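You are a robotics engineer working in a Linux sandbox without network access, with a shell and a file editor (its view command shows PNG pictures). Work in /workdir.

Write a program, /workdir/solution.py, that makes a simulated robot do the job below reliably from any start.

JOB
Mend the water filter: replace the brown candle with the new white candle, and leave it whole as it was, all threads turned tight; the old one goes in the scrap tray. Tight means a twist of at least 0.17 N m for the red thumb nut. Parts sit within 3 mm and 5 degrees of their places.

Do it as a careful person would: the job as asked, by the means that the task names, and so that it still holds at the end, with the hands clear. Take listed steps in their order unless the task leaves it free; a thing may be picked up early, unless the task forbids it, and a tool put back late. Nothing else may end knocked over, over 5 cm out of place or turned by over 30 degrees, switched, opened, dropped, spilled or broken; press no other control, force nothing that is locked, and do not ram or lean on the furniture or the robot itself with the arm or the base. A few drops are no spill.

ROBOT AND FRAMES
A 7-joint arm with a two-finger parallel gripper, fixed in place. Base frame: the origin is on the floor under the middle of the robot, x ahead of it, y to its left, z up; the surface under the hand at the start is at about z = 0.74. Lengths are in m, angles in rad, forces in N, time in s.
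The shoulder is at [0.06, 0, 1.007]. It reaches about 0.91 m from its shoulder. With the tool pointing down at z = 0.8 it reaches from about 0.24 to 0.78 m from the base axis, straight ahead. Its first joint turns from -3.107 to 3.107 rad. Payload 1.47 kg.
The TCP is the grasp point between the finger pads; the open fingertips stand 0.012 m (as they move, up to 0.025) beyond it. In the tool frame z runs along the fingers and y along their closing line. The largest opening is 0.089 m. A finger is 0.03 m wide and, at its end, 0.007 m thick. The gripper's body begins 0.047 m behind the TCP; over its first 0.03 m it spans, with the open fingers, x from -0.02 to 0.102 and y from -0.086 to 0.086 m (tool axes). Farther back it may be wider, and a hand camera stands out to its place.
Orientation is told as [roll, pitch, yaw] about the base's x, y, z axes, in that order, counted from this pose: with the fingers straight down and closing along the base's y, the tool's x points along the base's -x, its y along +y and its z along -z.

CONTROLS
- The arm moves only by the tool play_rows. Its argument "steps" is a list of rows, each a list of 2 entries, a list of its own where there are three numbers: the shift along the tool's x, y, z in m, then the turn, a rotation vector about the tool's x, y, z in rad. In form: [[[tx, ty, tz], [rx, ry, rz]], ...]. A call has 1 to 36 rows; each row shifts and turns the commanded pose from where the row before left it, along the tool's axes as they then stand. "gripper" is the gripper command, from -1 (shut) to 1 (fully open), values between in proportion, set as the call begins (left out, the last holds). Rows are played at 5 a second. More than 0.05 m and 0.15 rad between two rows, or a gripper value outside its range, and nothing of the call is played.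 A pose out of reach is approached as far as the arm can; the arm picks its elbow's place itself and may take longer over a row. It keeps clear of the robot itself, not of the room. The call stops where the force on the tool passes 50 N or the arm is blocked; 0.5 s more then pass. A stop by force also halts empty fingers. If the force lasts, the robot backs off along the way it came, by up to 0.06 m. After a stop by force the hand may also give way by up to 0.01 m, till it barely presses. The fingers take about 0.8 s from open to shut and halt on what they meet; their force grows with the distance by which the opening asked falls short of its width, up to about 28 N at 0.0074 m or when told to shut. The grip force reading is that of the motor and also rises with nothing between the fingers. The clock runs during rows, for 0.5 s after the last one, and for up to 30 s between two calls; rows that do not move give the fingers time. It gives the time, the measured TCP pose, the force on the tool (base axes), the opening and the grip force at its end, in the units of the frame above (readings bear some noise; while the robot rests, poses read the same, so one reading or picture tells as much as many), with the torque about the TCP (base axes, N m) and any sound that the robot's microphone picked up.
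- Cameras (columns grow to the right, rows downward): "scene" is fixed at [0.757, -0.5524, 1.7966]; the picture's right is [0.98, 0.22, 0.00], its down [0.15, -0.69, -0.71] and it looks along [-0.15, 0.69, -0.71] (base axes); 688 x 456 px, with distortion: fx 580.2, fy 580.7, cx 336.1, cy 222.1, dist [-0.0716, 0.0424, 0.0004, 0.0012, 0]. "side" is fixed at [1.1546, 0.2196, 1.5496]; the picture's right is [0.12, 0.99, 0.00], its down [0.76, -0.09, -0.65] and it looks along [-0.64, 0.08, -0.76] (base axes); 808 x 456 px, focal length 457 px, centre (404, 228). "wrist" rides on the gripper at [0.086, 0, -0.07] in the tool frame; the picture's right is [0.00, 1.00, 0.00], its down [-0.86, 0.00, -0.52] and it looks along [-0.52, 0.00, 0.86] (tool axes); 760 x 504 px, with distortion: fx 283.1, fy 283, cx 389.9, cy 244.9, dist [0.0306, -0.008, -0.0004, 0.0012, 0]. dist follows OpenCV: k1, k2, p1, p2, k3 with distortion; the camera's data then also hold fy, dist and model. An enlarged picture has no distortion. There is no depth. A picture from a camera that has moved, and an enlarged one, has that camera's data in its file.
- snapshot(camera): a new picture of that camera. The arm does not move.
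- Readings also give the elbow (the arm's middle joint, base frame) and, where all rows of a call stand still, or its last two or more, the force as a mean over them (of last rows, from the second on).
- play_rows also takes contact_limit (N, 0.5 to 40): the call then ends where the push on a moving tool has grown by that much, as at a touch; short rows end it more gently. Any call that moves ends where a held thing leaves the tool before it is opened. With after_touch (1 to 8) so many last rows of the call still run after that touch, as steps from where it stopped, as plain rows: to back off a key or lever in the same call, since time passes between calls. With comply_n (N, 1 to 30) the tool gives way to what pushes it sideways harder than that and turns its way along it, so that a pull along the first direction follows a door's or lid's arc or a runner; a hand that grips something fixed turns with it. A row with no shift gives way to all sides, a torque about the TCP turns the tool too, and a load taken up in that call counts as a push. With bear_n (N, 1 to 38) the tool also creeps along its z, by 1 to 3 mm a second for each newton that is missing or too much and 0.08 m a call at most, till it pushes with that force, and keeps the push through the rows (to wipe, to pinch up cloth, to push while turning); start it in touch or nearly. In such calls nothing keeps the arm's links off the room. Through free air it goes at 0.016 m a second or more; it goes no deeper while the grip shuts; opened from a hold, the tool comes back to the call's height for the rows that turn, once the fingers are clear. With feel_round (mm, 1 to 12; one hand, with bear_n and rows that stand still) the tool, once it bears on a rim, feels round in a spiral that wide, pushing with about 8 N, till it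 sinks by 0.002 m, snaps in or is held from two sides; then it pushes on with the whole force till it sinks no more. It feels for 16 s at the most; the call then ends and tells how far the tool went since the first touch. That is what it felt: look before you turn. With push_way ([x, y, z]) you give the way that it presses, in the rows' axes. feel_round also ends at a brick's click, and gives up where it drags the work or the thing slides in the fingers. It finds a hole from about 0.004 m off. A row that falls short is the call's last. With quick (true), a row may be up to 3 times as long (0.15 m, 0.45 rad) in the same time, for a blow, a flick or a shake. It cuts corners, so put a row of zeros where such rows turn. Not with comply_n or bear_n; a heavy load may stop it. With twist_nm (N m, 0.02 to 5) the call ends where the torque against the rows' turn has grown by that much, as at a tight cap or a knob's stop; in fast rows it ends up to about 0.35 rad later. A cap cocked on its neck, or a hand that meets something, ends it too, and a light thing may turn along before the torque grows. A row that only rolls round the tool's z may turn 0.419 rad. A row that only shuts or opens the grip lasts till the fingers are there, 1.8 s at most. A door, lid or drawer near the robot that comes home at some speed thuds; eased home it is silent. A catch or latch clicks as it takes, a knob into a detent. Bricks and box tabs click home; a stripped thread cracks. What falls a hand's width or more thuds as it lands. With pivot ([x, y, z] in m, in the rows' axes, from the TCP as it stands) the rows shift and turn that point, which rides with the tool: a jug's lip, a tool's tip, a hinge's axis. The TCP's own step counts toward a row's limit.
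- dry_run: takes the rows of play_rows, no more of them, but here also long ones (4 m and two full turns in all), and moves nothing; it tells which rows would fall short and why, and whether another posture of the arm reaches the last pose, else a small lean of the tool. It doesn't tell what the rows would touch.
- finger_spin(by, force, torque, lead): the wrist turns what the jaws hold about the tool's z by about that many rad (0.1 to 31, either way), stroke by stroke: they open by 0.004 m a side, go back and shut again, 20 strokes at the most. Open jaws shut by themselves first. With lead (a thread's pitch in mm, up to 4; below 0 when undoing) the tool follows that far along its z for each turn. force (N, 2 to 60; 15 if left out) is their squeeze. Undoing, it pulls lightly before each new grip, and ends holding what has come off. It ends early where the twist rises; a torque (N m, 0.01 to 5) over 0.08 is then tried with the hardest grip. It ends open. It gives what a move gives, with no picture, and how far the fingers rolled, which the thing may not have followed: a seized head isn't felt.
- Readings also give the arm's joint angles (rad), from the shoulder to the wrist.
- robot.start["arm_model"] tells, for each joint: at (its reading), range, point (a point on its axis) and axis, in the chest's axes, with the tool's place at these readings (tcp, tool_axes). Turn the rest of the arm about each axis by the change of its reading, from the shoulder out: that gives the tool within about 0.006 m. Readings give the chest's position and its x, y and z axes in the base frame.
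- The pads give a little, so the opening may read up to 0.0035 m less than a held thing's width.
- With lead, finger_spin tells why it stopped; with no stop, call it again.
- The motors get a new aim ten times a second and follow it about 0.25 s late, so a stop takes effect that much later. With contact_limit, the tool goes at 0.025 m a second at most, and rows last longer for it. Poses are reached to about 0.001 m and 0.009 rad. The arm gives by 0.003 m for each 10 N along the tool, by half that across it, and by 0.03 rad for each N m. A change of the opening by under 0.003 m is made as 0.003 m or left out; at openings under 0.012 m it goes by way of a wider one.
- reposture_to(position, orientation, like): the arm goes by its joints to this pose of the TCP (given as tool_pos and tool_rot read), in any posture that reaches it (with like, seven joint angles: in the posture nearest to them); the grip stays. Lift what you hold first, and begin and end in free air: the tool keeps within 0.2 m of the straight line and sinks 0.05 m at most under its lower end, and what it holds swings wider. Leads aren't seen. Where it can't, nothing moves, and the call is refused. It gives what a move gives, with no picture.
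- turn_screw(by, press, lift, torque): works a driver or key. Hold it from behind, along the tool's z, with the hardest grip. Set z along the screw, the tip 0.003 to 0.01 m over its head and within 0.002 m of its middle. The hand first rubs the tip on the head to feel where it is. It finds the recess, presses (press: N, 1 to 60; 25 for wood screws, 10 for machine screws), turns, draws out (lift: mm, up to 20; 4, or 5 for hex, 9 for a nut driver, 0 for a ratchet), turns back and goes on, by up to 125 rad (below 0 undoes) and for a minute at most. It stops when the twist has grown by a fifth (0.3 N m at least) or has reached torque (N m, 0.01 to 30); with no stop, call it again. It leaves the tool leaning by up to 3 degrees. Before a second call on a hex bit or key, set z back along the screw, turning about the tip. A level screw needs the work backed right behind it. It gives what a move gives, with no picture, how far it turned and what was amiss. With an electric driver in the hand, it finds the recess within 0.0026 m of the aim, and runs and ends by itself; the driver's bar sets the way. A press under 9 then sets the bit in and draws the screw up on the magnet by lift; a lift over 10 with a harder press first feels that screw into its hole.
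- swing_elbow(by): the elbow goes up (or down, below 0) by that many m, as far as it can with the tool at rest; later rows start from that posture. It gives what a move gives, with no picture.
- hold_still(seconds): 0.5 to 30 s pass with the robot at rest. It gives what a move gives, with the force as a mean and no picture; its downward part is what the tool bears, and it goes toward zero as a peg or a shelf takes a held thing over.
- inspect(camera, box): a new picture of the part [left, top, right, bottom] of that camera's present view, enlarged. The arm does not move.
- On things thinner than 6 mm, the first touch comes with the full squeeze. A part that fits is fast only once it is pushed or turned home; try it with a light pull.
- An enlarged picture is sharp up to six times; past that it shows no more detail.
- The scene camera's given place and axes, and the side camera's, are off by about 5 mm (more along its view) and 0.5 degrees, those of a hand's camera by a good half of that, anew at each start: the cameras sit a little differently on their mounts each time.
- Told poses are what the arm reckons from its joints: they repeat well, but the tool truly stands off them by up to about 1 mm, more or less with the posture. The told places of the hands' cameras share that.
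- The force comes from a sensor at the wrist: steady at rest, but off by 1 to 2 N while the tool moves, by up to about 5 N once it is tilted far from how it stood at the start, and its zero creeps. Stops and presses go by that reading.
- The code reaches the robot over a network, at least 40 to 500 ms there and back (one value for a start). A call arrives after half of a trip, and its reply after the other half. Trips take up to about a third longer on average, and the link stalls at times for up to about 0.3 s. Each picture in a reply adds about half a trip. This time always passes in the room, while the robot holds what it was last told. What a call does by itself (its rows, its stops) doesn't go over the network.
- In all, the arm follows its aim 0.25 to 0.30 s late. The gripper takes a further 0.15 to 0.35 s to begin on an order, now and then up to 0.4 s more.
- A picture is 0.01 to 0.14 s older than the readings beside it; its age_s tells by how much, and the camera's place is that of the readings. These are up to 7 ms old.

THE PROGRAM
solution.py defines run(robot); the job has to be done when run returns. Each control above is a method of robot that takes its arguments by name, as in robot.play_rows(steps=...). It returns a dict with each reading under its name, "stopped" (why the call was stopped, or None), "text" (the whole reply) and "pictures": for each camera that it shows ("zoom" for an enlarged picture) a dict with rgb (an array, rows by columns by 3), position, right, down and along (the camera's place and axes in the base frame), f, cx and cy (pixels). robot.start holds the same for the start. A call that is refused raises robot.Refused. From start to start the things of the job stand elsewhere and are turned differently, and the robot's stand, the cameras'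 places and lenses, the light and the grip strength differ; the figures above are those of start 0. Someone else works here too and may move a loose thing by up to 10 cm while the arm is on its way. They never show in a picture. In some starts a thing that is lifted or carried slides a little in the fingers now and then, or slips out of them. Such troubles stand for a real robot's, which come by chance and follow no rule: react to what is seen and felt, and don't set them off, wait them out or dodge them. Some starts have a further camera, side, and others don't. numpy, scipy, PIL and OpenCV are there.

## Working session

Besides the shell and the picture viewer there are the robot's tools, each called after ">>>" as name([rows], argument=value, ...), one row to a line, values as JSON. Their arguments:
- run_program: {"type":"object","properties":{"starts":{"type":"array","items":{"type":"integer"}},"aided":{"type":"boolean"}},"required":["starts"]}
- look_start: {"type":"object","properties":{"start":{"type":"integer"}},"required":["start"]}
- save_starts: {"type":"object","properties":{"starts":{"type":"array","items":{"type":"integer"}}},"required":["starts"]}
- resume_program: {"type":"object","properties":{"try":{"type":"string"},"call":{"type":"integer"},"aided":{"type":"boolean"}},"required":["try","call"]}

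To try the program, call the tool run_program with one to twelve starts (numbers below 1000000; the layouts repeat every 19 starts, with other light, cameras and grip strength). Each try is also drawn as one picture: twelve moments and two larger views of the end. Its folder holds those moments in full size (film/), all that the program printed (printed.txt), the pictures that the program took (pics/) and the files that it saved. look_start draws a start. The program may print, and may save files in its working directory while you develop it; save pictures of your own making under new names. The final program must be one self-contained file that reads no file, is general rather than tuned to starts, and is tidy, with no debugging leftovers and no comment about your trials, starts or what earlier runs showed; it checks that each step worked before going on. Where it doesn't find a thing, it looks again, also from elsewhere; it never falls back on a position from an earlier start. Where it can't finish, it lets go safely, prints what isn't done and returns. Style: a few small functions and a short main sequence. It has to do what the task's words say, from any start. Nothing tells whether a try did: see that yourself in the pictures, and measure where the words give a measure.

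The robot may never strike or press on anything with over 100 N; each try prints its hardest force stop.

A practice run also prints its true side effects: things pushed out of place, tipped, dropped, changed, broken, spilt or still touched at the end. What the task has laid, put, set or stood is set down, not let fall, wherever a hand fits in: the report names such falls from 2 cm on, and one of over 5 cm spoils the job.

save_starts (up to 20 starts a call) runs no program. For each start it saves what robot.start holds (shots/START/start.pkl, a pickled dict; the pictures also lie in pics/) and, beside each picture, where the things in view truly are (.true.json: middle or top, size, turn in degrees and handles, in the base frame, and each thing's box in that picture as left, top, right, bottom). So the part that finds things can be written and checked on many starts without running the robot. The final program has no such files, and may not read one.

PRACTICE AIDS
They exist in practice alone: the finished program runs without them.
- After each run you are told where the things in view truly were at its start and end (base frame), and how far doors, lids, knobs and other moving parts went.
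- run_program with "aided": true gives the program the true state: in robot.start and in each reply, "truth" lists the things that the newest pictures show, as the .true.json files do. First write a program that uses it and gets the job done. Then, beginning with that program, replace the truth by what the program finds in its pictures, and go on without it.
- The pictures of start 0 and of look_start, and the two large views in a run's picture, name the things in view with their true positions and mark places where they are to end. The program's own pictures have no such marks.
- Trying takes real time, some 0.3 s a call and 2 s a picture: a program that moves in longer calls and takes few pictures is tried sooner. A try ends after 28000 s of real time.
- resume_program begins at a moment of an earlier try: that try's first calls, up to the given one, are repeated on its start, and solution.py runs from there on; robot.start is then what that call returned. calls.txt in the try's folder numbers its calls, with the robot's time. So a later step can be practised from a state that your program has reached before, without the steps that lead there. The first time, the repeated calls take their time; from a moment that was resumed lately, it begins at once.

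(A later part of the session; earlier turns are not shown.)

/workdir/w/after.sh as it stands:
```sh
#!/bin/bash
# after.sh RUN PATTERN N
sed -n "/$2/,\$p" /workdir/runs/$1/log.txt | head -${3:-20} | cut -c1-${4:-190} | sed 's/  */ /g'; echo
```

```bash
cd /workdir; sed -n 281,530p src/e_job.py; cat src/z_slip.py; cat src/z_debug.py
```

```text
            yield zero
            arm.open(PARTS[name].width + 0.01)
            arm.spin(yaw - angles(arm.pose)[0])
            arm.go(self.grasp(name, yaw))
        raise Mishap('it turns without coming to an end')

    def stroke(self, name, way, **limit):
        """Turn the gripped nut through the wrist's range, following its thread; true if it ran freely."""
        height = self.bench.above_seat(name)
        rise = np.clip(height + way * 2 * SWING * LEAD, 0, THREAD) - height
        self.bench.poses[name] = moved(self.bench.seat(name), (height + rise) * UP)
        return self.arm.spin(way * 2 * SWING, rise, **limit)

    def unscrew(self, name):
        """Turn a nut till a light pull lifts it off its stud; gives the hand's pose before that pull."""
        for _ in self.regrips(name, 1):
            self.stroke(name, 1)
            if self.bench.above_seat(name) > THREAD - 0.0002:
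                hand = self.arm.pose
                if not self.arm.touch(moved(hand, 0.012 * UP), 0.002, 5):
                    return hand
                self.arm.go(hand)

    def run_down(self, name):
        """Turn a nut on till it bears, and ease it again, so that it does not tip the housing."""
        for _ in self.regrips(name, -1):
            if not self.stroke(name, -1, twist_nm=0.1):
                self.arm.spin(min(0.6, 2.9 - wrap(angles(self.arm.pose)[0] - mid_yaw(self.arm.pose[:3, 3]))))
                return self.let_go(name)

    def twist_home(self, name):
        """Turn a nut on in small steps till it has borne the twist that makes it tight four times."""
        firm = 0
        for zero in self.regrips(name, -1):
            for _ in range(int(2 * SWING / 0.15)):
                self.arm.play([[[0, 0, 0], [0, 0, 0.15]]])
                firm += self.arm.twist - zero > TIGHT
                if firm == 4:
                    return self.let_go(name)

    def pick(self, name):
        bench, arm = self.bench, self.arm
        if name in NUTS and name in bench.riders('base'):
            hand = self.unscrew(name)
        else:
            hand = self.choose(name, self.grasps(name))
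            self.tried.append(hand)
            self.reach_for(name, hand)
            arm.shut(self.span(name, hand))
            hand = arm.pose
        grip = inv(hand) @ bench.poses.pop(name)
        self.held, self.grip = name, grip if endwise(grip) else squared(grip, PARTS[name].hold[0] * UP)
        arm.go(self.above(moved(hand, 0.02 * UP)), 0.012)

    def check_grip(self):
        """See how the held part sits in the fingers now."""
        hand, solids = self.arm.pose, SHAPES[self.held]
        view = self.picture(apply(hand @ self.grip, corners(solids)), load=False)
        guesses = [hand @ frame(-drop * UP, pitch=swing) @ self.grip for drop in (0, 0.012, 0.028) for swing in (0, -0.25, 0.25)]
        score, pose = best_fit([view], solids, guesses, (0.002, 0.001, 0.005, 0.005, 0.1, 0.03),
                               self.bench.others(), hand)
        if score > 0.35:
            self.grip = inv(hand) @ pose

    def righting(self):
        """The hand's pitch that stands the held part up or, if that is too much, lays it level."""
        needed = wrap(-np.arctan2(self.grip[0, 2], self.grip[2, 2]))
        most = 1.7 if self.held in NUTS else 1.3
        pitch = next(angle for angle in wrap(needed + np.array([0, -1, 1, 2]) * np.pi / 2) if -0.5 < angle < most)
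        return 0.0 if endwise(self.grip) else min(pitch, 1.08)

    def release(self):
        name, self.held = self.held, None
        self.bench.poses[name] = settled(self.arm.pose @ self.grip, SHAPES[name])
        self.let_go(name)

    def placing(self, spots, pitches):
        """The hand's pose that rests the held part on the best of the spots, a lying one with its top in reach."""
        solids, fingers, options = SHAPES[self.held], hand_shape(self.arm.width), []
        for yaw, pitch in product(angles(self.arm.pose)[0] + YAWS[::2], pitches):
            turn = frame(yaw=yaw, pitch=pitch)
            foot = apply(turn @ self.grip, middle(solids))
            foot[2] = min(lowest(turn @ self.grip, solids), lowest(turn, fingers) + 0.001)
            options += [(cost + 0.05 * abs((turn @ self.grip)[:3, 2] @ inward(spot) - 0.7)
                         + 0.2 * abs(pitch - pitches[0]), moved(turn, spot - foot)) for cost, spot in spots]
        return self.choose(self.held, options)

    def set_down(self, goal, floor):
        """Lower the held part by touch till it rests on the floor at this height, and let go."""
        self.tried.append(goal)
        self.travel(moved(goal, 0.035 * UP))
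        self.arm.touch(moved(goal, 0.008 * UP))
        slack = min(0.005, lowest(goal, hand_shape(self.arm.width)) - floor)
        self.arm.touch(moved(goal, -slack * UP), 0.002, 3)
        if self.arm.pose[2, 3] > goal[2, 3] + 0.012:
            raise Mishap('it met something above the place where it was to stand')
        self.release()

    def park(self):
        """Set the held part on a bare spot of the table, as upright as the hand can turn it."""
        free_spots = partial(self.bench.free_spots, self.held, 0.12 * (tilt(self.grip) > 0.6))
        for _ in chain(range(3), self.overviews(self.arm.pose[:3, 3])):
            if free_spots():
                aim = self.placing(free_spots(), [self.righting()])[:3, 3]
                self.hover(aim, angles(self.arm.pose)[0])
                self.bench.chart(self.picture())
                spots = [(cost, spot) for cost, spot in free_spots() if norm((spot - aim)[:2]) < 0.1]
                if spots:
                    self.check_grip()
                    return self.set_down(self.placing(spots, [self.righting()]), TABLE)
        raise Stuck('there is no bare spot on the table')

    def scrap(self):
        self.find('tray')
        self.check_grip()
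        spot = self.bench.poses['tray'][:3, 3] + 0.004 * UP
        level = min(wrap(-np.arctan2(self.grip[0, 2], self.grip[2, 2]) + np.arange(4) * np.pi / 2), key=abs)
        spots = [(0, spot), (0.0025, spot + 0.012 * inward(spot))]
        self.set_down(self.placing(spots, level + np.arange(8) * 0.09), spot[2])

    def seating(self):
        """The hand's pose that puts the held part in its place on the base."""
        seat, pitch = self.bench.seat(self.held), self.righting()
        yaw = self.home_yaw()
        if self.held == 'housing':
            yaw -= wrap(heading((frame(pitch=pitch) @ self.grip)[:3, 0]), np.pi)
        turn = frame(yaw=yaw, pitch=pitch)
        return moved(turn, seat[:3, 3] - (turn @ self.grip)[:3, 3])

    def press_home(self, goal):
        """Lower the held part to the goal, feeling for the way where it lands on a rim; true if it got there."""
        self.arm.touch(moved(goal, -0.004 * UP), 0.002, 5)
        for _ in range(3):
            if self.arm.pose[2, 3] > goal[2, 3] + 0.0035:
                self.arm.play([STILL] * 30, bear_n=8, feel_round=4)
        return self.arm.pose[2, 3] < goal[2, 3] + 0.0035

    def mount_part(self):
        """Put the held part on its peg or studs; if it won't go on, park it to take it afresh."""
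        name, arm = self.held, self.arm
        rest = THREAD * (name in NUTS) * UP
        for _ in range(3):
            self.find('base')
            self.check_grip()
            if tilt(self.grip) > 0.25:
                break
            goal = self.seating()
            self.travel(moved(goal, (PARTS[name].entry + 0.006) * UP))
            if self.press_home(moved(goal, rest)):
                self.release()
                self.bench.poses[name] = moved(self.bench.seat(name), rest)
                return
            arm.go(self.above(arm.pose), 0.012)
        self.park()

    def back_off(self):
        """After a mishap: leave whatever the fingers are at. A part that got away has to be searched for."""
        if self.held and not self.arm.still_holds():
            self.held = None
        if not self.held:
            self.arm.open(max(self.arm.reading['opening'] + 0.012, 0.04))
        self.arm.go(self.above(self.arm.pose), 0.012)

    def until(self, name, done, action):
        """Look at a part and act on it, again and again, till it is seen to be done."""
        self.tried = []
        for _ in range(12):
            try:
                if not self.held:
                    self.find(name)
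                    if done():
                        return
                action()
            except Mishap as mishap:
                print(f'The {name}: {mishap}. Trying again.')
                self.back_off()
        raise Stuck(f'the {name} would not go to its place')

    def bring(self, name, done, deliver):
        def action():
            if not self.held:
                self.pick(name)
            deliver()
        self.until(name, done, action)

    def take_off(self, name):
        """Get a nut off the filter; one that has fallen may lie till there is more room round it."""
        self.bring(name, lambda: self.bench.middle(name)[2] < TABLE + 0.06, self.park)

    def set_aside(self, name):
        def stands_clear():
            pose = self.bench.poses[name]
            return tilt(pose) < 0.2 and not self.bench.over('base', pose[:3, 3], (0.09, 0.07))
        self.bring(name, stands_clear, self.park)

    def throw_out(self, name):
        def in_tray():
            point = self.bench.middle(name)
            return self.bench.over('tray', point, (0.04, 0.045)) and point[2] < TABLE + 0.05
        self.bring(name, in_tray, lambda: self.park() if endwise(self.grip) else self.scrap())

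    def put_on(self, name):
        def on_its_seat():
            return self.bench.above_seat(name) < 0.003 + THREAD * (name in NUTS)
        self.bring(name, on_its_seat, lambda: self.park() if tilt(self.grip) > 0.25 else self.mount_part())

    def screw(self, name, how):
        """Turn a nut on in the given way, and see that it is down on the housing then."""
        turned = []
        self.until(name, lambda: turned and self.bench.above_seat(name) < 0.0018, lambda: turned.append(how(name)))

    def finish(self):
        """Look once more at the tray and the filter, and take the hand away."""
        self.throw_out('brown candle')
        self.find('base')
        self.hover(apply(self.bench.poses['base'], (0, -0.12, 0)), level=HIGH)

    def give_up(self):
        """Set down what is held, and take the hand away."""
        def lower_here():
            self.arm.touch(moved(self.arm.pose, (TABLE + 0.025 - self.arm.pose[2, 3]) * UP))
            self.release()
        for step in (self.back_off, self.park, lower_here, self.back_off):
            with suppress(Mishap, Stuck, self.robot.Refused):
                if self.held or step == self.back_off:
                    step()


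def run(robot):
    fitter = Fitter(robot)
    steps = [('find the parts', fitter.survey),
             *((f'take off the {name}', partial(fitter.take_off, name)) for name in NUTS),
             ('take off the housing', partial(fitter.set_aside, 'housing')),
             ('put the brown candle in the tray', partial(fitter.throw_out, 'brown candle')),
             ('put on the white candle', partial(fitter.put_on, 'white candle')),
             *((f'stand the {name} ready', partial(fitter.set_aside, name)) for name in NUTS),
             *((f'put on the {name}', partial(fitter.put_on, name)) for name in ('housing', *NUTS)),
             *((f'run down the {name}', partial(fitter.screw, name, fitter.run_down)) for name in NUTS),
             *((f'tighten the {name}', partial(fitter.screw, name, fitter.twist_home)) for name in NUTS * 2),
             ('check the filter', fitter.finish)]
    for k, (title, step) in enumerate(steps):
        try:
            step()
        except (Mishap, Stuck, robot.Refused) as trouble:
            print(f'Stopped: {trouble}. Not done: {", ".join(title for title, _ in steps[k:])}.')
            return fitter.give_up()
    print('The filter is mended.')

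_rng = np.random.default_rng(); _left = {}
def _slip(f, tag):
    name = f.held; f.arm.width = None
    _play(f.arm, [STILL] * 2, gripper=float(min(2 * (PARTS[name].width + 0.012) / 0.089 - 1, 1))); _play(f.arm, [STILL] * 3); _play(f.arm, [STILL], gripper=-1)
    f.robot.snapshot(camera='scene')
    _log('INJECT', tag, f.arm.reading['tool_pos'], [(t['name'], t.get('centre'), t.get('tilt')) for t in _S['truth'] if name.split()[-1] in t['name']])
    raise Mishap('injected slip')
_go = Arm.go
def _g(self, goal, pace=0.04, exact=False):
    f = _S['job']; who = _sys._getframe(1).f_code.co_name; way = (goal - self.pose)[:3, 3]
    key = (f.held, _S.get('phase'))
    if f.held and who == 'pick' and key not in _left:
        _left[key] = None
        if _rng.random() < (0.55 if f.held in NUTS else 0.8):
            d = _rng.uniform(0.04, 0.16)
            if d < norm(way): _go(self, moved(self.pose, d / norm(way) * way), pace); _slip(f, 'lift ' + f.held)
            _left[key] = 2 * (d - norm(way))
    if f.held and who == 'travel' and _left.get(key) and norm(way[:2]) > 0.03:
        d = _left[key]; _left[key] = None
        _go(self, moved(self.pose, min(1, d / norm(way)) * way), pace); _slip(f, 'carry ' + f.held)
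    _go(self, goal, pace, exact)
Arm.go = _g
_po = Fitter.put_on
def _sc(self, name): _S['phase'] = 'on'; _po(self, name)
Fitter.put_on = _sc
def _end(self, *a): raise Stuck('test ends')
Fitter.screw = _end
_pr2 = print
def print(*a, **k): _pr2(*[x[:70] if isinstance(x, str) else x for x in a], **k)


# ================= DEBUG
import time as _time, functools as _ft
from PIL import Image as _Image
_S = {'job': None, 'n': 0, 'depth': 0, 'truth': {}}
def _clock(): return _S['job'].arm.reading['clock'] if _S['job'] else 0
def _log(*a):
    with open('log.txt', 'a') as f: print('%6.1f' % _clock(), ' ' * _S['depth'], *a, file=f)
_print = print
def print(*a, **k):
    if 'file' not in k: _log('PRINT', *a); a = ('%.0f' % _clock(), *a)
    _print(*a, **k)
def _p(pose): return None if pose is None else '(%.4f %.4f %.4f y%.2f t%.2f)' % (*pose[:3, 3], heading(pose[:3, 0]), tilt(pose))
def _draw(v, solids, pose, others=()):
    im = np.clip(v.rgb, 0, 255).astype(np.uint8).copy()
    for pts, n, goal, found in v.matches(solids, pose, others, 0.0015):
        for (u, w), f in zip(v.project(apply(pose, pts))[0], found):
            cv2.circle(im, (int(round(u)), int(round(w))), 1, (0, 255, 0) if f else (255, 0, 255), -1)
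    return im
def _save(tag, views, solids, pose, others=()):
    _S['n'] += 1
    _Image.fromarray(np.hstack([_draw(v, solids, pose, others) for v in views])).save('d%03d_%s.jpg' % (_S['n'], tag.replace(' ', '_')), quality=80)
    return 'd%03d' % _S['n']
def _name(solids):
    return '+'.join(s.colour for s in solids[:2]) + ('+%d' % len(solids) if len(solids) > 3 else '')
_fit, _best = fit, best_fit
def fit(views, solids, pose, slack, others=(), axes=np.eye(4), mount_slack=(0,) * 6, reaches=FINE):
    r = _fit(views, solids, pose, slack, others, axes, mount_slack, reaches)
    if reaches is FINE:
        _log('fit', _name(solids), '%.2f' % r[0], _p(r[1]), 'd', ((r[1] - pose)[:3, 3] * 1000).round(1), _save(_name(solids), views[:2], solids, r[1], others),
             *(['mount', (r[2][:3, 3] * 1000).round(1)] if mount_slack[0] else []))
    return r
def best_fit(views, solids, guesses, slack, others=(), axes=np.eye(4)):
    t = _time.process_time(); r = _best(views, solids, guesses, slack, others, axes)
    _log('best', _name(solids), len(guesses), '%.1fs %.2f' % (_time.process_time() - t, r[0]), _p(None if r[1] is None else inv(axes) @ r[1]), _save(_name(solids), views, solids, r[1], others) if r[1] is not None else '')
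    return r
def _trace(cls, name):
    f = getattr(cls, name)
    def g(self, *a, **k):
        _log(name, *[x for x in a if isinstance(x, str)], _p(self.grip) if name in ('release', 'park', 'mount_part', 'scrap') else ''); _S['depth'] += 1
        try: return f(self, *a, **k)
        finally: _S['depth'] -= 1
    setattr(cls, name, g)
for _n in 'unwind survey search take_off set_aside throw_out put_on screw run_down twist_home pick park scrap mount_part release back_off finish give_up'.split(): _trace(Fitter, _n)
_init = Fitter.__init__
class _Spy:
    def __init__(s, r): s._r = r
    def __getattr__(s, k):
        f = getattr(s._r, k)
        if k not in ('snapshot', 'inspect'): return f
        def g(**a):
            r = f(**a); _S['truth'] = r.get('truth') or []; return r
        return g
def _i(self, robot): _init(self, _Spy(robot)); _S['job'] = self
def _true(name, pose):
    key = {'left nut': 'red thumb nut', 'right nut': 'red thumb nut', 'housing': 'filter housing', 'base': 'filter base', 'tray': 'scrap tray'}.get(name, name)
    c = apply(pose, (0, 0, corners(SHAPES[name])[:, 2].max() / 2))
    if name == 'base': c = apply(pose, (0, -0.0085, 0.074))
    T = sorted((t for t in _S['truth'] if t['name'] == key), key=lambda t: norm(np.array(t.get('centre', t.get('top'))) - c))
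    if T: _log('   true', name, ((c - T[0].get('centre', T[0].get('top'))) * 1000).round(1), 'tilt', T[0].get('tilt'), round(np.degrees(tilt(pose))))
_put = Bench.put
def _pu(self, name, pose): _put(self, name, pose); _true(name, pose)
Bench.put = _pu
_cg = Fitter.check_grip
def _c(self): _cg(self); _true(self.held, self.arm.pose @ self.grip)
Fitter.check_grip = _c
Fitter.__init__ = _i
_play = Arm.play
def _pl(self, rows, **o):
    try: return _play(self, rows, **o)
    finally:
        r = self.reading
        if r['stopped'] or 'bear_n' in o or 'twist_nm' in o or abs(rows[0][1][2]) > 0.04 and self.width and not any(rows[0][0][:2]):
            if 'bear_n' in o: _log('  TEXT', ' '.join(l for l in r['text'].split('\n') if 'feel' in l or 'felt' in l or 'touch' in l)[:300])
            _log('.', len(rows), *o.values(), r['tool_pos'], 'j7', r['joint angles'][-1], 'F', r['contact_force'], 'T', r['wrist_torque'][2], 'o', r['opening'], r['gripper_force'], (r['stopped'] or '')[:50])
Arm.play = _pl
# ---- state dumps
import pickle as _pk, zlib as _zl, sys as _sys, base64 as _b64
_S.update(calls=0, pics=0)
def _ga(s, k):
    f = getattr(s._r, k)
    if k in ('start', 'Refused'): return f
    def g(**a):
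        _S['calls'] += 1
        r = f(**a)
        if k in ('snapshot', 'inspect'): _S['truth'] = r.get('truth') or []; _S['pics'] += 1
        return r
    return g
_Spy.__getattr__ = _ga
def _state(j):
    return dict(poses=dict(j.bench.poses), ground=_zl.compress(j.bench.ground.tobytes()), gains=j.gains, mount=j.mount, held=j.held, grip=j.grip,
                width=j.arm.width, perch=j.perch, reading={k: v for k, v in j.arm.reading.items() if k not in ('pictures', 'truth', 'arm_model')}, calls=_S['calls'])
def _dump(**rec):
    with open('recs.pkl', 'ab') as f: _pk.dump(rec, f)
_picture = Scout.picture
def _pic(self, *a, **k):
    st = _state(self); v = _picture(self, *a, **k)
    fr = _sys._getframe(1); chain = []
    while fr and len(chain) < 8: chain.append((fr.f_code.co_name, fr.f_locals.get('name') if isinstance(fr.f_locals.get('name'), str) else None)); fr = fr.f_back
    _dump(kind='pic', pic=_S['pics'], chain=chain, state=st, truth=_S['truth'], n=_S['n'] + 1)
    return v
Scout.picture = _pic
def _mark(name):
    f = getattr(Fitter, name)
    def g(self, *a):
        _dump(kind='step', step=(name, *[getattr(x, '__name__', x) for x in a]), state=_state(self)); _log('CALL', _S['calls']); return f(self, *a)
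    setattr(Fitter, name, g)
for _n in 'take_off set_aside throw_out put_on screw finish'.split(): _mark(_n)
def _restore(j, st):
    j.bench.poses = dict(st['poses']); j.bench.ground = np.frombuffer(_zl.decompress(st['ground']), np.uint8).reshape(GRID.shape[:2]).copy()
    j.gains, j.mount, j.held, j.grip, j.arm.width = st['gains'], st['mount'], st['held'], st['grip'], st['width']
_ch = Fitter.choose
def _choose(self, name, options, *a):
    t = _time.process_time(); r = _ch(self, name, options, *a)
    _log('choose', len(options), '%.1fs crowd %.3f' % (_time.process_time() - t, self.bench.crowding(name)(r, self.span(name, r))), np.round(r[:3, 3], 3), np.round(angles(r), 2), 'span %.3f' % self.span(name, r)); return r
Fitter.choose = _choose
```

```bash
cd /workdir; ls runs | tail -15; for s in 58; do d=$(ls runs | grep "^027.*$s" | head -1); echo $d; done
```

```text
026_start46
026_start47
026_start48
026_start49
026_start50
027_start51
027_start52
027_start53
027_start54
027_start55
027_start56
027_start57
027_start58
027_start59
027_start60
027_start58
```

```bash
cd /workdir; w/after.sh 027_start58 INJECT 90 170; grep -n INJECT runs/027_start58/log.txt | cut -c1-250
```

```text
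 390.9 INJECT lift housing [0.5722, 0.1911, 0.9765] [('filter housing', [0.572, 0.191, 0.821], 0)]
 390.9 PRINT The housing: injected slip. Trying again.
 390.9 back_off 
 394.4 search housing 
 406.0 best blue+glass 181 3.5s 0.90 (0.5687 0.1868 0.7704 y2.41 t0.05) d123
 406.0 best blue+glass 178 2.7s 0.90 (0.5722 0.1909 0.7706 y2.41 t0.00) d124
 406.0 best blue+glass 3 0.1s 0.90 (0.5722 0.1909 0.7706 y-0.73 t0.00) d125
 406.0 true housing [ 0.2 -0.1 1.1] tilt 0 0
 406.0 pick housing 
 406.0 choose 6 0.0s crowd 0.015 [0.57 0.193 0.859] [-3.87 0.24 0. ] span 0.056
 421.1 fit blue+glass 0.82 (0.5722 0.1908 0.7703 y2.41 t0.00) d [ 0. -0.1 -0.4] d126
 421.1 true housing [ 0.2 -0.2 0.8] tilt 0 0
 435.7 park (0.0185 -0.0000 -0.0865 y-0.00 t0.25)
 435.7 choose 396 0.2s crowd 0.000 [0.39 0.366 0.828] [-3.87 0.25 0. ] span 0.056
 441.2 best blue+glass 9 0.2s 0.67 (0.0188 0.0003 -0.0861 y0.00 t0.24) d127
 441.2 true housing [-0.4 -0.2 0.6] tilt 14 14
 441.2 choose 240 0.2s crowd 0.000 [0.387 0.362 0.828] [-3.87 0.24 0. ] span 0.056
 453.5 . 7 3 [0.3871, 0.3616, 0.8289] j7 1.983 F [0.6, 0.0, 0.8] T 0.0 o 0.0559 27.6 stopped in row 7: the force on the tool changed by
 453.5 release (0.0188 0.0003 -0.0861 y0.00 t0.24)
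 465.5 fit blue+glass 0.86 (0.3888 0.3597 0.7408 y2.41 t0.00) d [ 0.2 -0.2 0. ] d128
 465.5 true housing [-0.2 -0.3 1.3] tilt 0 0
 465.5 CALL 218
 465.5 throw_out brown candle 
 468.2 fit blue+brass+8 0.85 (0.5715 0.1909 0.7402 y-0.74 t0.00) d [-0.2 0.3 0. ] d129
 468.2 true base [-0.2 -0.4 0.2] tilt 0 0
 468.2 fit blue+brown 0.80 (0.5716 0.1909 0.7709 y-0.74 t0.00) d [0.1 0. 0.8] d130
 468.2 true brown candle [-0.4 -0.1 0.9] tilt 0 0
 468.2 pick brown candle 
 468.2 choose 72 0.1s crowd 0.000 [0.572 0.191 0.846] [-0.74 0. 0. ] span 0.036
 473.5 fit blue+brown 0.79 (0.5718 0.1909 0.7711 y-0.74 t0.00) d [0.2 0. 0.1] d131
 473.5 true brown candle [-0.2 -0.1 1.1] tilt 0 0
 488.0 scrap (-0.0002 -0.0000 -0.0752 y-0.00 t0.00)
 490.6 fit black 0.75 (0.7493 0.0569 0.7400 y2.77 t0.00) d [0.6 0.2 0. ] d132
 490.6 true tray [ 1.3 0.9 -0.5] tilt 0 0
 490.6 best blue+brown 9 0.2s 0.78 (-0.0002 -0.0001 -0.0764 y-0.01 t0.01) d133
 490.6 true brown candle [ 0.8 0.2 -0.1] tilt 0 0
 490.6 choose 192 0.1s crowd 0.000 [0.749 0.057 0.82 ] [-0.74 -0.01 -0. ] span 0.036
 502.5 . 7 3 [0.7495, 0.0571, 0.8203] j7 -2.231 F [0.0, 0.1, 0.6] T 0.0 o 0.0355 28.5 stopped in row 7: the force on the tool changed by
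 502.5 release (-0.0002 -0.0001 -0.0764 y-0.01 t0.01)
 508.6 fit blue+brown 0.90 (0.7501 0.0568 0.7438 y-0.72 t0.00) d [ 0.1 -0.2 0. ] d134
 508.6 true brown candle [ 0.1 -0.2 -0.2] tilt 0 0
 508.6 CALL 249
 508.6 put_on white candle 
 511.9 fit blue+white 0.90 (0.4880 0.3424 0.7400 y-0.10 t0.00) d [0.2 0.4 0. ] d135
 511.9 true white candle [-0. 0.4 0. ] tilt 0 0
 511.9 pick white candle 
 511.9 choose 72 0.0s crowd 0.000 [0.488 0.342 0.815] [-0.22 0. 0. ] span 0.036
 518.3 fit blue+white 0.90 (0.4880 0.3423 0.7400 y-0.04 t0.00) d [-0. -0.1 0. ] d136
 518.3 true white candle [-0. 0.3 0. ] tilt 0 0
 533.1 mount_part (-0.0003 0.0000 -0.0743 y0.18 t0.00)
 535.2 fit blue+brass+6 0.88 (0.5716 0.1910 0.7402 y-0.74 t0.00) d [0.1 0.2 0. ] d137
 535.2 true base [-0.1 -0.2 0.2] tilt 0 0
 535.2 best blue+white 9 0.3s 0.74 (-0.0001 -0.0001 -0.0745 y0.18 t0.00) d138
 535.2 true white candle [ 0.4 0. -0.2] tilt 0 0
 545.4 . 17 5 [0.5719, 0.1909, 0.8444] j7 -1.922 F [-0.5, -0.1, 0.4] T 0.0 o 0.0355 27.7 stopped in row 17: the force on the tool changed b
 545.4 release (-0.0001 -0.0001 -0.0745 y0.18 t0.00)
 551.2 fit blue+brass+8 0.85 (0.5716 0.1911 0.7402 y-0.74 t0.00) d [-0. 0. 0.] d139
 551.2 true base [-0.1 -0.2 0.2] tilt 0 0
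 551.2 fit blue+white 0.79 (0.5718 0.1913 0.7711 y-0.74 t0.00) d [0.2 0.3 0.9] d140
 551.2 true white candle [-0.2 0.3 1.1] tilt 0 0
 551.2 CALL 277
 551.2 set_aside left nut 
 553.5 fit red+brass 0.93 (0.5626 0.3476 0.7392 y2.42 t0.00) d [-0.1 0.1 0. ] d141
 553.5 true left nut [ 0.6 0.6 -0.2] tilt 0 0
 553.5 CALL 279
 553.5 set_aside right nut 
 555.2 fit red+brass 0.93 (0.4607 0.2737 0.7394 y1.30 t0.00) d [-0.1 0.1 0. ] d142
 555.2 true right nut [-0.3 0.7 -0. ] tilt 0 0
 555.2 CALL 281
 555.2 put_on housing 
 556.9 fit blue+glass 0.86 (0.3886 0.3599 0.7408 y2.41 t0.00) d [-0.2 0.2 0. ] d143
 556.9 true housing [-0.4 -0.1 1.3] tilt 0 0
 556.9 pick housing 
 556.9 choose 6 0.0s crowd 0.000 [0.389 0.36 0.83 ] [-0.73 0. 0. ] span 0.056
 563.4 fit blue+glass 0.86 (0.3890 0.3595 0.7408 y2.41 t0.00) d [ 0.3 -0.4 0. ] d144
 563.4 true housing [-0. -0.5 1.3] tilt 0 0
 581.3 INJECT lift housing [0.3887, 0.3592, 0.9032] [('filter housing', [0.388, 0.359, 0.791], 0)]
 581.3 PRINT The housing: injected slip. Trying again.
 581.3 back_off 
 586.3 search housing 
 589.0 best blue+glass 16 0.3s 0.85 (0.3878 0.3594 0.7400 y2.41 t0.00) d145
 589.0 best blue+glass 16 0.3s 0.30 (0.5670 0.3315 0.7677 y2.53 t1.57) d146
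 589.0 best blue+glass 16 0.3s 0.51 (0.9974 0.4346 0.8430 y1.91 t3.14) d147
 600.7 best blue+glass 115 2.2s 0.92 (0.3884 0.3590 0.7395 y2.41 t0.00) d148
 600.7 best blue+glass 112 1.7s 0.92 (0.3883 0.3593 0.7395 y2.41 t0.00) d149
 600.7 best blue+glass 3 0.0s 0.00 (0.5716 0.1911 0.7822 y-0.74 t0.00) d150
 600.7 true housing [0.3 0.3 0.5] tilt 0 0
 600.7 pick housing 
 600.7 choose 6 0.0s crowd 0.000 [0.388 0.359 0.829] [-3.87 0. 0. ] span 0.056
 614.1 fit blue+glass 0.86 (0.3883 0.3591 0.7400 y2.41 t0.00) d [ 0. -0.1 0. ] d151

179: 390.9    INJECT lift housing [0.5722, 0.1911, 0.9765] [('filter housing', [0.572, 0.191, 0.821], 0)]
255: 581.3    INJECT lift housing [0.3887, 0.3592, 0.9032] [('filter housing', [0.388, 0.359, 0.791], 0)]
305: 729.7    INJECT lift left nut [0.4968, 0.3809, 0.8558] [('red thumb nut', [0.611, 0.347, 0.747], 180), ('red thumb nut', [0.461, 0.273, 0.747], 0)]
```

```bash
cd /workdir; grep -n "INJECT\|PRINT" runs/027_start52/log.txt | cut -c1-250; tail -40 runs/027_start52/log.txt | cut -c1-170 | sed 's/  */ /g'
```

```text
154: 224.7    INJECT carry left nut [0.4749, 0.4198, 0.9351] [('red thumb nut', [0.507, 0.59, 0.747], 0), ('red thumb nut', [0.707, 0.225, 0.88], 0)]
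155: 224.7   PRINT The left nut: injected slip. Trying again.
182: 370.8    INJECT carry right nut [0.5728, 0.339, 0.9348] [('red thumb nut', [0.507, 0.59, 0.747], 0), ('red thumb nut', [0.573, 0.339, 0.747], 0)]
183: 370.8   PRINT The right nut: injected slip. Trying again.
201: 422.8    INJECT lift housing [0.676, 0.2609, 0.9566] [('filter housing', [0.681, 0.264, 0.847], 8)]
202: 422.8   PRINT The housing: injected slip. Trying again.
232: 522.7    INJECT lift brown candle [0.6818, 0.2622, 0.9278] [('white candle', [0.553, 0.415, 0.78], 0), ('brown candle', [0.682, 0.263, 0.81], 0)]
233: 522.7   PRINT The brown candle: injected slip. Trying again.
262: 633.2    INJECT lift white candle [0.5522, 0.4137, 0.9438] [('white candle', [0.553, 0.413, 0.78], 0), ('brown candle', [0.834, 0.157, 0.784], 0)]
263: 633.2   PRINT The white candle: injected slip. Trying again.
309: 738.5    INJECT lift housing [0.4721, 0.3855, 0.9157] [('filter housing', [0.611, 0.474, 0.791], 180)]
310: 738.5   PRINT The housing: injected slip. Trying again.
321: 760.3  PRINT Stopped: the arm does not reach where the housing is or has to go. Not
 686.6 best blue+white 9 0.3s 0.76 (0.0007 -0.0001 -0.0754 y2.37 t0.00) d175
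 686.6 true white candle [ 0.5 -0.6 0. ] tilt 0 0
 698.6 . 17 5 [0.681, 0.2635, 0.8452] j7 -1.695 F [0.1, 0.6, -0.3] T 0.0 o 0.0357 28.2 stopped in row 17: the force on the tool changed b
 698.6 release (0.0007 -0.0001 -0.0754 y2.37 t0.00)
 704.0 fit blue+brass+8 0.83 (0.6809 0.2631 0.7400 y-1.00 t0.00) d [ 0. -0.1 0. ] d176
 704.0 true base [-1.2 -0.5 -0. ] tilt 0 0
 704.0 fit blue+white 0.69 (0.6813 0.2633 0.7706 y-1.00 t0.00) d [0.4 0.2 0.7] d177
 704.0 true white candle [-0.7 0.3 0.6] tilt 0 0
 704.0 CALL 333
 704.0 set_aside left nut 
 707.7 fit red+brass 0.91 (0.5064 0.5900 0.7400 y-0.07 t0.00) d [-0.7 0.4 0. ] d178
 707.7 true left nut [-0.6 -0. 0.6] tilt 0 0
 707.7 CALL 335
 707.7 set_aside right nut 
 710.5 fit red+brass 0.93 (0.5732 0.3388 0.7400 y-0.13 t0.00) d [0. 0.7 0. ] d179
 710.5 true right nut [ 0.2 -0.2 0.6] tilt 0 0
 710.5 CALL 337
 710.5 put_on housing 
 712.8 fit blue+glass 0.78 (0.4711 0.3866 0.7416 y-1.00 t0.00) d [-0.2 0.6 0. ] d180
 712.8 true housing [-0.9 0.6 2.1] tilt 0 0
 712.8 pick housing 
 712.8 choose 6 0.0s crowd 0.000 [0.471 0.387 0.831] [-1. 0. 0.] span 0.056
 717.8 fit blue+glass 0.78 (0.4714 0.3860 0.7416 y-1.00 t0.00) d [ 0.3 -0.6 0. ] d181
 717.8 true housing [-0.6 0. 2.1] tilt 0 0
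 738.5 INJECT lift housing [0.4721, 0.3855, 0.9157] [('filter housing', [0.611, 0.474, 0.791], 180)]
 738.5 PRINT The housing: injected slip. Trying again.
 738.5 back_off 
 743.8 search housing 
 748.1 best blue+glass 16 0.3s 0.50 (0.5910 0.5017 0.8430 y2.17 t3.14) d182
 748.1 best blue+glass 16 0.3s 0.45 (0.6345 0.4392 0.8430 y2.19 t3.14) d183
 748.1 best blue+glass 16 0.3s 0.26 (0.6686 0.3863 0.7670 y0.99 t1.24) d184
 760.3 best blue+glass 110 2.5s 0.71 (0.6150 0.4734 0.8413 y2.19 t3.11) d185
 760.3 best blue+glass 107 1.9s 0.71 (0.6115 0.4729 0.8416 y2.19 t3.14) d186
 760.3 best blue+glass 3 0.0s 0.00 (0.6809 0.2631 0.7950 y-1.00 t0.00) d187
 760.3 true housing [ 0.5 -1.1 0.5] tilt 180 180
 760.3 pick housing 
 760.3 PRINT Stopped: the arm does not reach where the housing is or has to go. Not
 760.3 give_up 
 760.3 back_off 
 766.8 back_off 
```

```bash
cd /workdir; sed -n '305,400p' runs/027_start58/log.txt | cut -c1-170 | sed 's/  */ /g'
```

```text
 729.7 INJECT lift left nut [0.4968, 0.3809, 0.8558] [('red thumb nut', [0.611, 0.347, 0.747], 180), ('red thumb nut', [0.461, 0.273, 0.747], 0)]
 729.7 PRINT The left nut: injected slip. Trying again.
 729.7 back_off 
 735.3 search left nut 
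 739.7 best red+brass 6 0.3s 0.57 (0.6237 0.4044 0.7517 y-2.97 t1.57) d166
 739.7 best red+brass 6 0.3s 0.93 (0.6123 0.3487 0.7552 y0.00 t3.14) d167
 739.7 best red+brass 6 0.3s 0.58 (0.6706 0.3656 0.7517 y0.26 t1.57) d168
 752.8 best red+brass 39 2.5s 0.90 (0.6120 0.3478 0.7550 y-0.63 t3.07) d169
 752.8 best red+brass 36 1.8s 0.90 (0.6117 0.3475 0.7545 y-0.53 t3.14) d170
 752.8 best red+brass 3 0.1s 0.00 (0.5369 0.2215 0.8732 y-0.73 t0.00) d171
 752.8 true left nut [0.7 0.5 0.6] tilt 180 180
 752.8 pick left nut 
 752.8 choose 144 0.1s crowd 0.079 [0.603 0.347 0.769] [ 0.06 -0.35 -0. ] span 0.024
 769.2 fit red+brass 0.92 (0.6112 0.3469 0.7552 y-0.41 t3.14) d [-0.5 -0.6 0. ] d172
 769.2 true left nut [ 0.2 -0.1 0.6] tilt 180 180
 784.0 park (0.0034 -0.0000 -0.0165 y-0.50 t2.80)
 784.0 choose 960 0.5s crowd 0.011 [0.338 0.413 0.765] [-3.6 1.08 0. ] span 0.024
 789.2 best red+brass 9 0.5s 0.56 (-0.0063 -0.0007 -0.0219 y-0.66 t2.26) d173
 789.2 true left nut [-1.5 0.1 -2.7] tilt 160 130
 789.2 choose 576 0.4s crowd 0.016 [0.358 0.383 0.767] [-1.51 0.88 0. ] span 0.024
 793.6 . 13 [0.355, 0.3872, 0.9446] j7 -0.878 F [-0.5, -0.3, -0.2] T 0.0 o 0.0 22.5 stopped in row 11: the held thing left the tool; t
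 793.6 PRINT The left nut: it slipped in the fingers. Trying again.
 793.6 back_off 
 796.9 search left nut 
 802.6 best red+brass 6 0.3s 0.82 (0.3488 0.4030 0.7517 y1.15 t1.57) d174
 802.6 best red+brass 6 0.3s 0.46 (0.7570 0.5824 0.7517 y-2.98 t1.57) d175
 813.8 best red+brass 39 2.4s 0.92 (0.3590 0.3981 0.7538 y0.08 t3.12) d176
 813.8 best red+brass 36 1.6s 0.92 (0.3590 0.3983 0.7537 y0.10 t3.14) d177
 813.8 best red+brass 3 0.0s 0.00 (0.5369 0.2215 0.8732 y-0.73 t0.00) d178
 813.8 true left nut [-0. 0.3 0.6] tilt 180 180
 813.8 pick left nut 
 813.8 choose 144 0.1s crowd 0.002 [0.353 0.404 0.769] [-0.73 -0.35 0. ] span 0.024
 828.4 fit red+brass 0.91 (0.3590 0.3978 0.7552 y0.17 t3.14) d [ 0. -0.5 0. ] d179
 828.4 true left nut [-0. -0.2 0.6] tilt 180 180
 843.3 park (0.0032 0.0000 -0.0163 y0.92 t2.79)
 843.3 choose 972 0.5s crowd 0.016 [0.305 0.514 0.764] [-3.87 1.08 0. ] span 0.024
 847.7 best red+brass 9 0.5s 0.87 (0.0032 -0.0004 -0.0161 y0.93 t2.76) d180
 847.7 true left nut [-0.2 0. -0. ] tilt 160 158
 847.7 choose 552 0.3s crowd 0.016 [0.315 0.487 0.764] [-0.72 1.08 0. ] span 0.024
 862.6 release (0.0032 -0.0004 -0.0161 y0.93 t2.76)
 871.0 fit red+brass 0.92 (0.3062 0.4945 0.7533 y0.86 t1.57) d [ 0.4 -0.3 0. ] d181
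 871.0 true left nut [-0.6 0.4 1.3] tilt 90 90
 871.0 pick left nut 
 871.0 choose 33 0.0s crowd 0.000 [0.294 0.505 0.771] [-0.71 -0.35 0. ] span 0.024
 880.8 fit red+brass 0.89 (0.3055 0.4946 0.7533 y0.86 t1.57) d [-0.6 0.1 0. ] d182
 880.8 true left nut [-1.2 0.5 1.3] tilt 90 90
 895.4 park (0.0089 0.0000 -0.0220 y1.84 t1.22)
 895.4 choose 1008 0.5s crowd 0.016 [0.284 0.503 0.764] [-3.34 1.08 0. ] span 0.024
 899.2 best red+brass 9 0.3s 0.82 (0.0102 0.0001 -0.0240 y1.85 t1.23) d183
 899.2 true left nut [ 0.6 -0.1 -0.4] tilt 70 70
 899.2 choose 576 0.3s crowd 0.016 [0.275 0.503 0.764] [-3.34 1.08 0. ] span 0.024
 917.5 release (0.0102 0.0001 -0.0240 y1.85 t1.23)
 929.2 fit red+brass 0.54 (0.2804 0.5047 0.7433 y-1.17 t0.00) d [-10.1 4.5 0. ] d184
 929.2 true left nut [-5.6 1.7 -0.1] tilt 41 0
 929.2 pick left nut 
 929.2 choose 216 0.1s crowd 0.000 [0.28 0.505 0.77 ] [-0.2 0. 0. ] span 0.024
 937.4 fit red+brass 0.46 (0.2803 0.5043 0.7433 y-1.16 t0.00) d [-0.2 -0.5 0. ] d185
 937.4 PRINT The left nut: it is no longer where it was. Trying again.
 937.4 back_off 
 943.4 fit red+brass 0.54 (0.2804 0.5049 0.7433 y-1.16 t0.00) d [-0.1 0.1 0. ] d186
 943.4 true left nut [-5.6 1.9 -0.1] tilt 41 0
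 943.4 pick left nut 
 943.4 choose 216 0.1s crowd 0.000 [0.28 0.505 0.77 ] [-1.25 0. 0. ] span 0.024
 952.7 fit red+brass 0.41 (0.2839 0.5039 0.7433 y-1.10 t0.00) d [ 3.6 -0.9 0. ] d187
 952.7 PRINT The left nut: it is no longer where it was. Trying again.
 952.7 back_off 
 958.8 fit red+brass 0.54 (0.2804 0.5049 0.7433 y-1.14 t0.00) d [0.1 0.1 0. ] d188
 958.8 true left nut [-5.6 1.9 -0.1] tilt 41 0
 958.8 pick left nut 
 958.8 choose 216 0.1s crowd 0.000 [0.28 0.505 0.77 ] [0.58 0. 0. ] span 0.024
 968.6 fit red+brass 0.37 (0.2834 0.5026 0.7433 y-1.17 t0.00) d [ 3. -2.4 0. ] d189
 968.6 PRINT The left nut: it is no longer where it was. Trying again.
 968.6 back_off 
 976.9 fit red+brass 0.56 (0.2801 0.5050 0.7433 y-1.10 t0.00) d [-0.3 0. 0. ] d190
 976.9 true left nut [-5.9 2. -0.1] tilt 41 0
 976.9 pick left nut 
 976.9 choose 216 0.1s crowd 0.000 [0.28 0.505 0.77 ] [-2.04 0. 0. ] span 0.024
 986.6 fit red+brass 0.37 (0.2839 0.5030 0.7433 y-1.06 t0.00) d [ 3.7 -1.9 0. ] d191
 986.6 PRINT The left nut: it is no longer where it was. Trying again.
 986.6 back_off 
 994.1 fit red+brass 0.54 (0.2802 0.5048 0.7433 y-1.13 t0.00) d [ 0. -0.2 0. ] d192
 994.1 true left nut [-5.8 1.8 -0.1] tilt 41 0
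 994.1 pick left nut 
 994.1 choose 216 0.1s crowd 0.000 [0.28 0.505 0.77 ] [-2.82 0. 0. ] span 0.024
1006.0 fit red+brass 0.30 (0.2843 0.5032 0.7433 y-1.09 t0.00) d [ 4.1 -1.6 0. ] d193
1006.0 PRINT The left nut: it is no longer where it was. Trying again.
1006.0 back_off 
1014.2 fit red+brass 0.55 (0.2802 0.5050 0.7433 y-1.14 t0.00) d [-0. 0.3 0. ] d194
1014.2 true left nut [-5.8 2. -0.1] tilt 41 0
1014.2 pick left nut 
1014.2 choose 216 0.1s crowd 0.000 [0.28 0.505 0.77 ] [-3.61 0. 0. ] span 0.024
1026.2 fit red+brass 0.33 (0.2840 0.5029 0.7433 y-1.16 t0.00) d [ 3.8 -2.1 0. ] d195
1026.2 PRINT The left nut: it is no longer where it was. Trying again.
1026.2 back_off 
1036.7 fit red+brass 0.54 (0.2803 0.5045 0.7433 y-1.16 t0.00) d [ 0.1 -0.5 0. ] d196
1036.7 true left nut [-5.7 1.5 -0.1] tilt 41 0
```

```bash
cd /workdir; for s in 51 53 55 57 59 60; do echo == $s; grep "INJECT\|PRINT" runs/027_start$s/log.txt | grep -v "injected" | cut -c1-220; done; ls runs/027_start55 | grep -v "^d[0-9]"
```

```text
== 51
 458.2    INJECT lift white candle [0.397, 0.4424, 0.9675] [('white candle', [0.398, 0.442, 0.78], 0), ('brown candle', [0.624, 0.171, 0.784], 0)]
 552.8    INJECT lift housing [0.2975, 0.4541, 0.9209] [('filter housing', [0.299, 0.454, 0.791], 0)]
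 601.0   PRINT The housing: it slipped in the fingers. Trying again.
 645.5   PRINT The housing: it slipped in the fingers. Trying again.
 678.0   PRINT The housing: it is no longer where it was. Trying again.
 777.4    INJECT lift left nut [0.3398, 0.3638, 0.864] [('red thumb nut', [0.305, 0.133, 0.012], 90), ('red thumb nut', [0.605, 0.296, 0.747], 0)]
 893.1  PRINT Stopped: the left nut is nowhere to be seen. Not done: put on the left
== 53
 385.4    INJECT carry housing [0.5032, 0.3081, 0.9984] [('filter housing', [0.439, -0.063, 0.028], 90)]
 573.1  PRINT Stopped: the housing is nowhere to be seen. Not done: take off the hou
== 55
 231.7    INJECT carry left nut [0.3643, 0.3201, 0.9347] [('red thumb nut', [0.364, 0.32, 0.747], 0), ('red thumb nut', [0.627, 0.181, 0.88], 0)]
 386.6    INJECT carry right nut [0.5478, 0.179, 0.9354] [('red thumb nut', [0.364, 0.32, 0.747], 0), ('red thumb nut', [0.329, -0.087, 0.012], 90), ('peanut bag', [0.911, 0.417, 0.902], 0)]
 551.5  PRINT Stopped: the right nut is nowhere to be seen. Not done: take off the r
== 57
 189.8    INJECT carry left nut [0.4919, 0.2831, 0.9349] [('red thumb nut', [0.555, 0.386, 0.747], 180), ('red thumb nut', [0.646, 0.258, 0.88], 0)]
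 375.6    INJECT carry housing [0.5906, 0.3102, 0.9996] [('filter housing', [0.585, 0.324, 0.846], 27)]
 489.1    INJECT lift brown candle [0.6171, 0.2927, 0.9049] [('white candle', [0.502, 0.402, 0.78], 0), ('brown candle', [0.616, 0.293, 0.81], 0)]
 584.0    INJECT lift white candle [0.5022, 0.4029, 0.9127] [('white candle', [0.548, 0.447, 0.758], 90), ('brown candle', [0.787, 0.21, 0.784], 0)]
 622.6   PRINT The white candle: the fingers met something on their way. Trying again
 921.5    INJECT lift housing [0.4043, 0.4215, 0.956] [('filter housing', [0.404, 0.422, 0.791], 0)]
1182.3  PRINT Stopped: test ends. Not done: run down the left nut, run down the righ
== 59
 387.2    INJECT carry right nut [0.6073, 0.3365, 0.9348] [('red thumb nut', [0.609, 0.188, 0.747], 0), ('red thumb nut', [0.607, 0.337, 0.88], 0), ('peanut bag', [0.911, 0.558, 0.902], 0)]
 534.1  PRINT Stopped: the right nut is nowhere to be seen. Not done: take off the r
== 60
 189.6    INJECT carry left nut [0.3961, 0.3355, 0.9362] [('red thumb nut', [0.396, 0.336, 0.747], 0), ('red thumb nut', [0.613, 0.134, 0.88], 0)]
 329.3    INJECT carry right nut [0.5539, 0.1808, 0.9348] [('red thumb nut', [0.396, 0.336, 0.747], 0), ('red thumb nut', [0.554, 0.181, 0.88], 0), ('peanut bag', [0.911, 0.417, 0.902], 0)]
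 456.4  PRINT Stopped: the right nut is nowhere to be seen. Not done: take off the r
calls.txt
film
film.png
log.txt
pics
printed.txt
recs.pkl
solution.py
```

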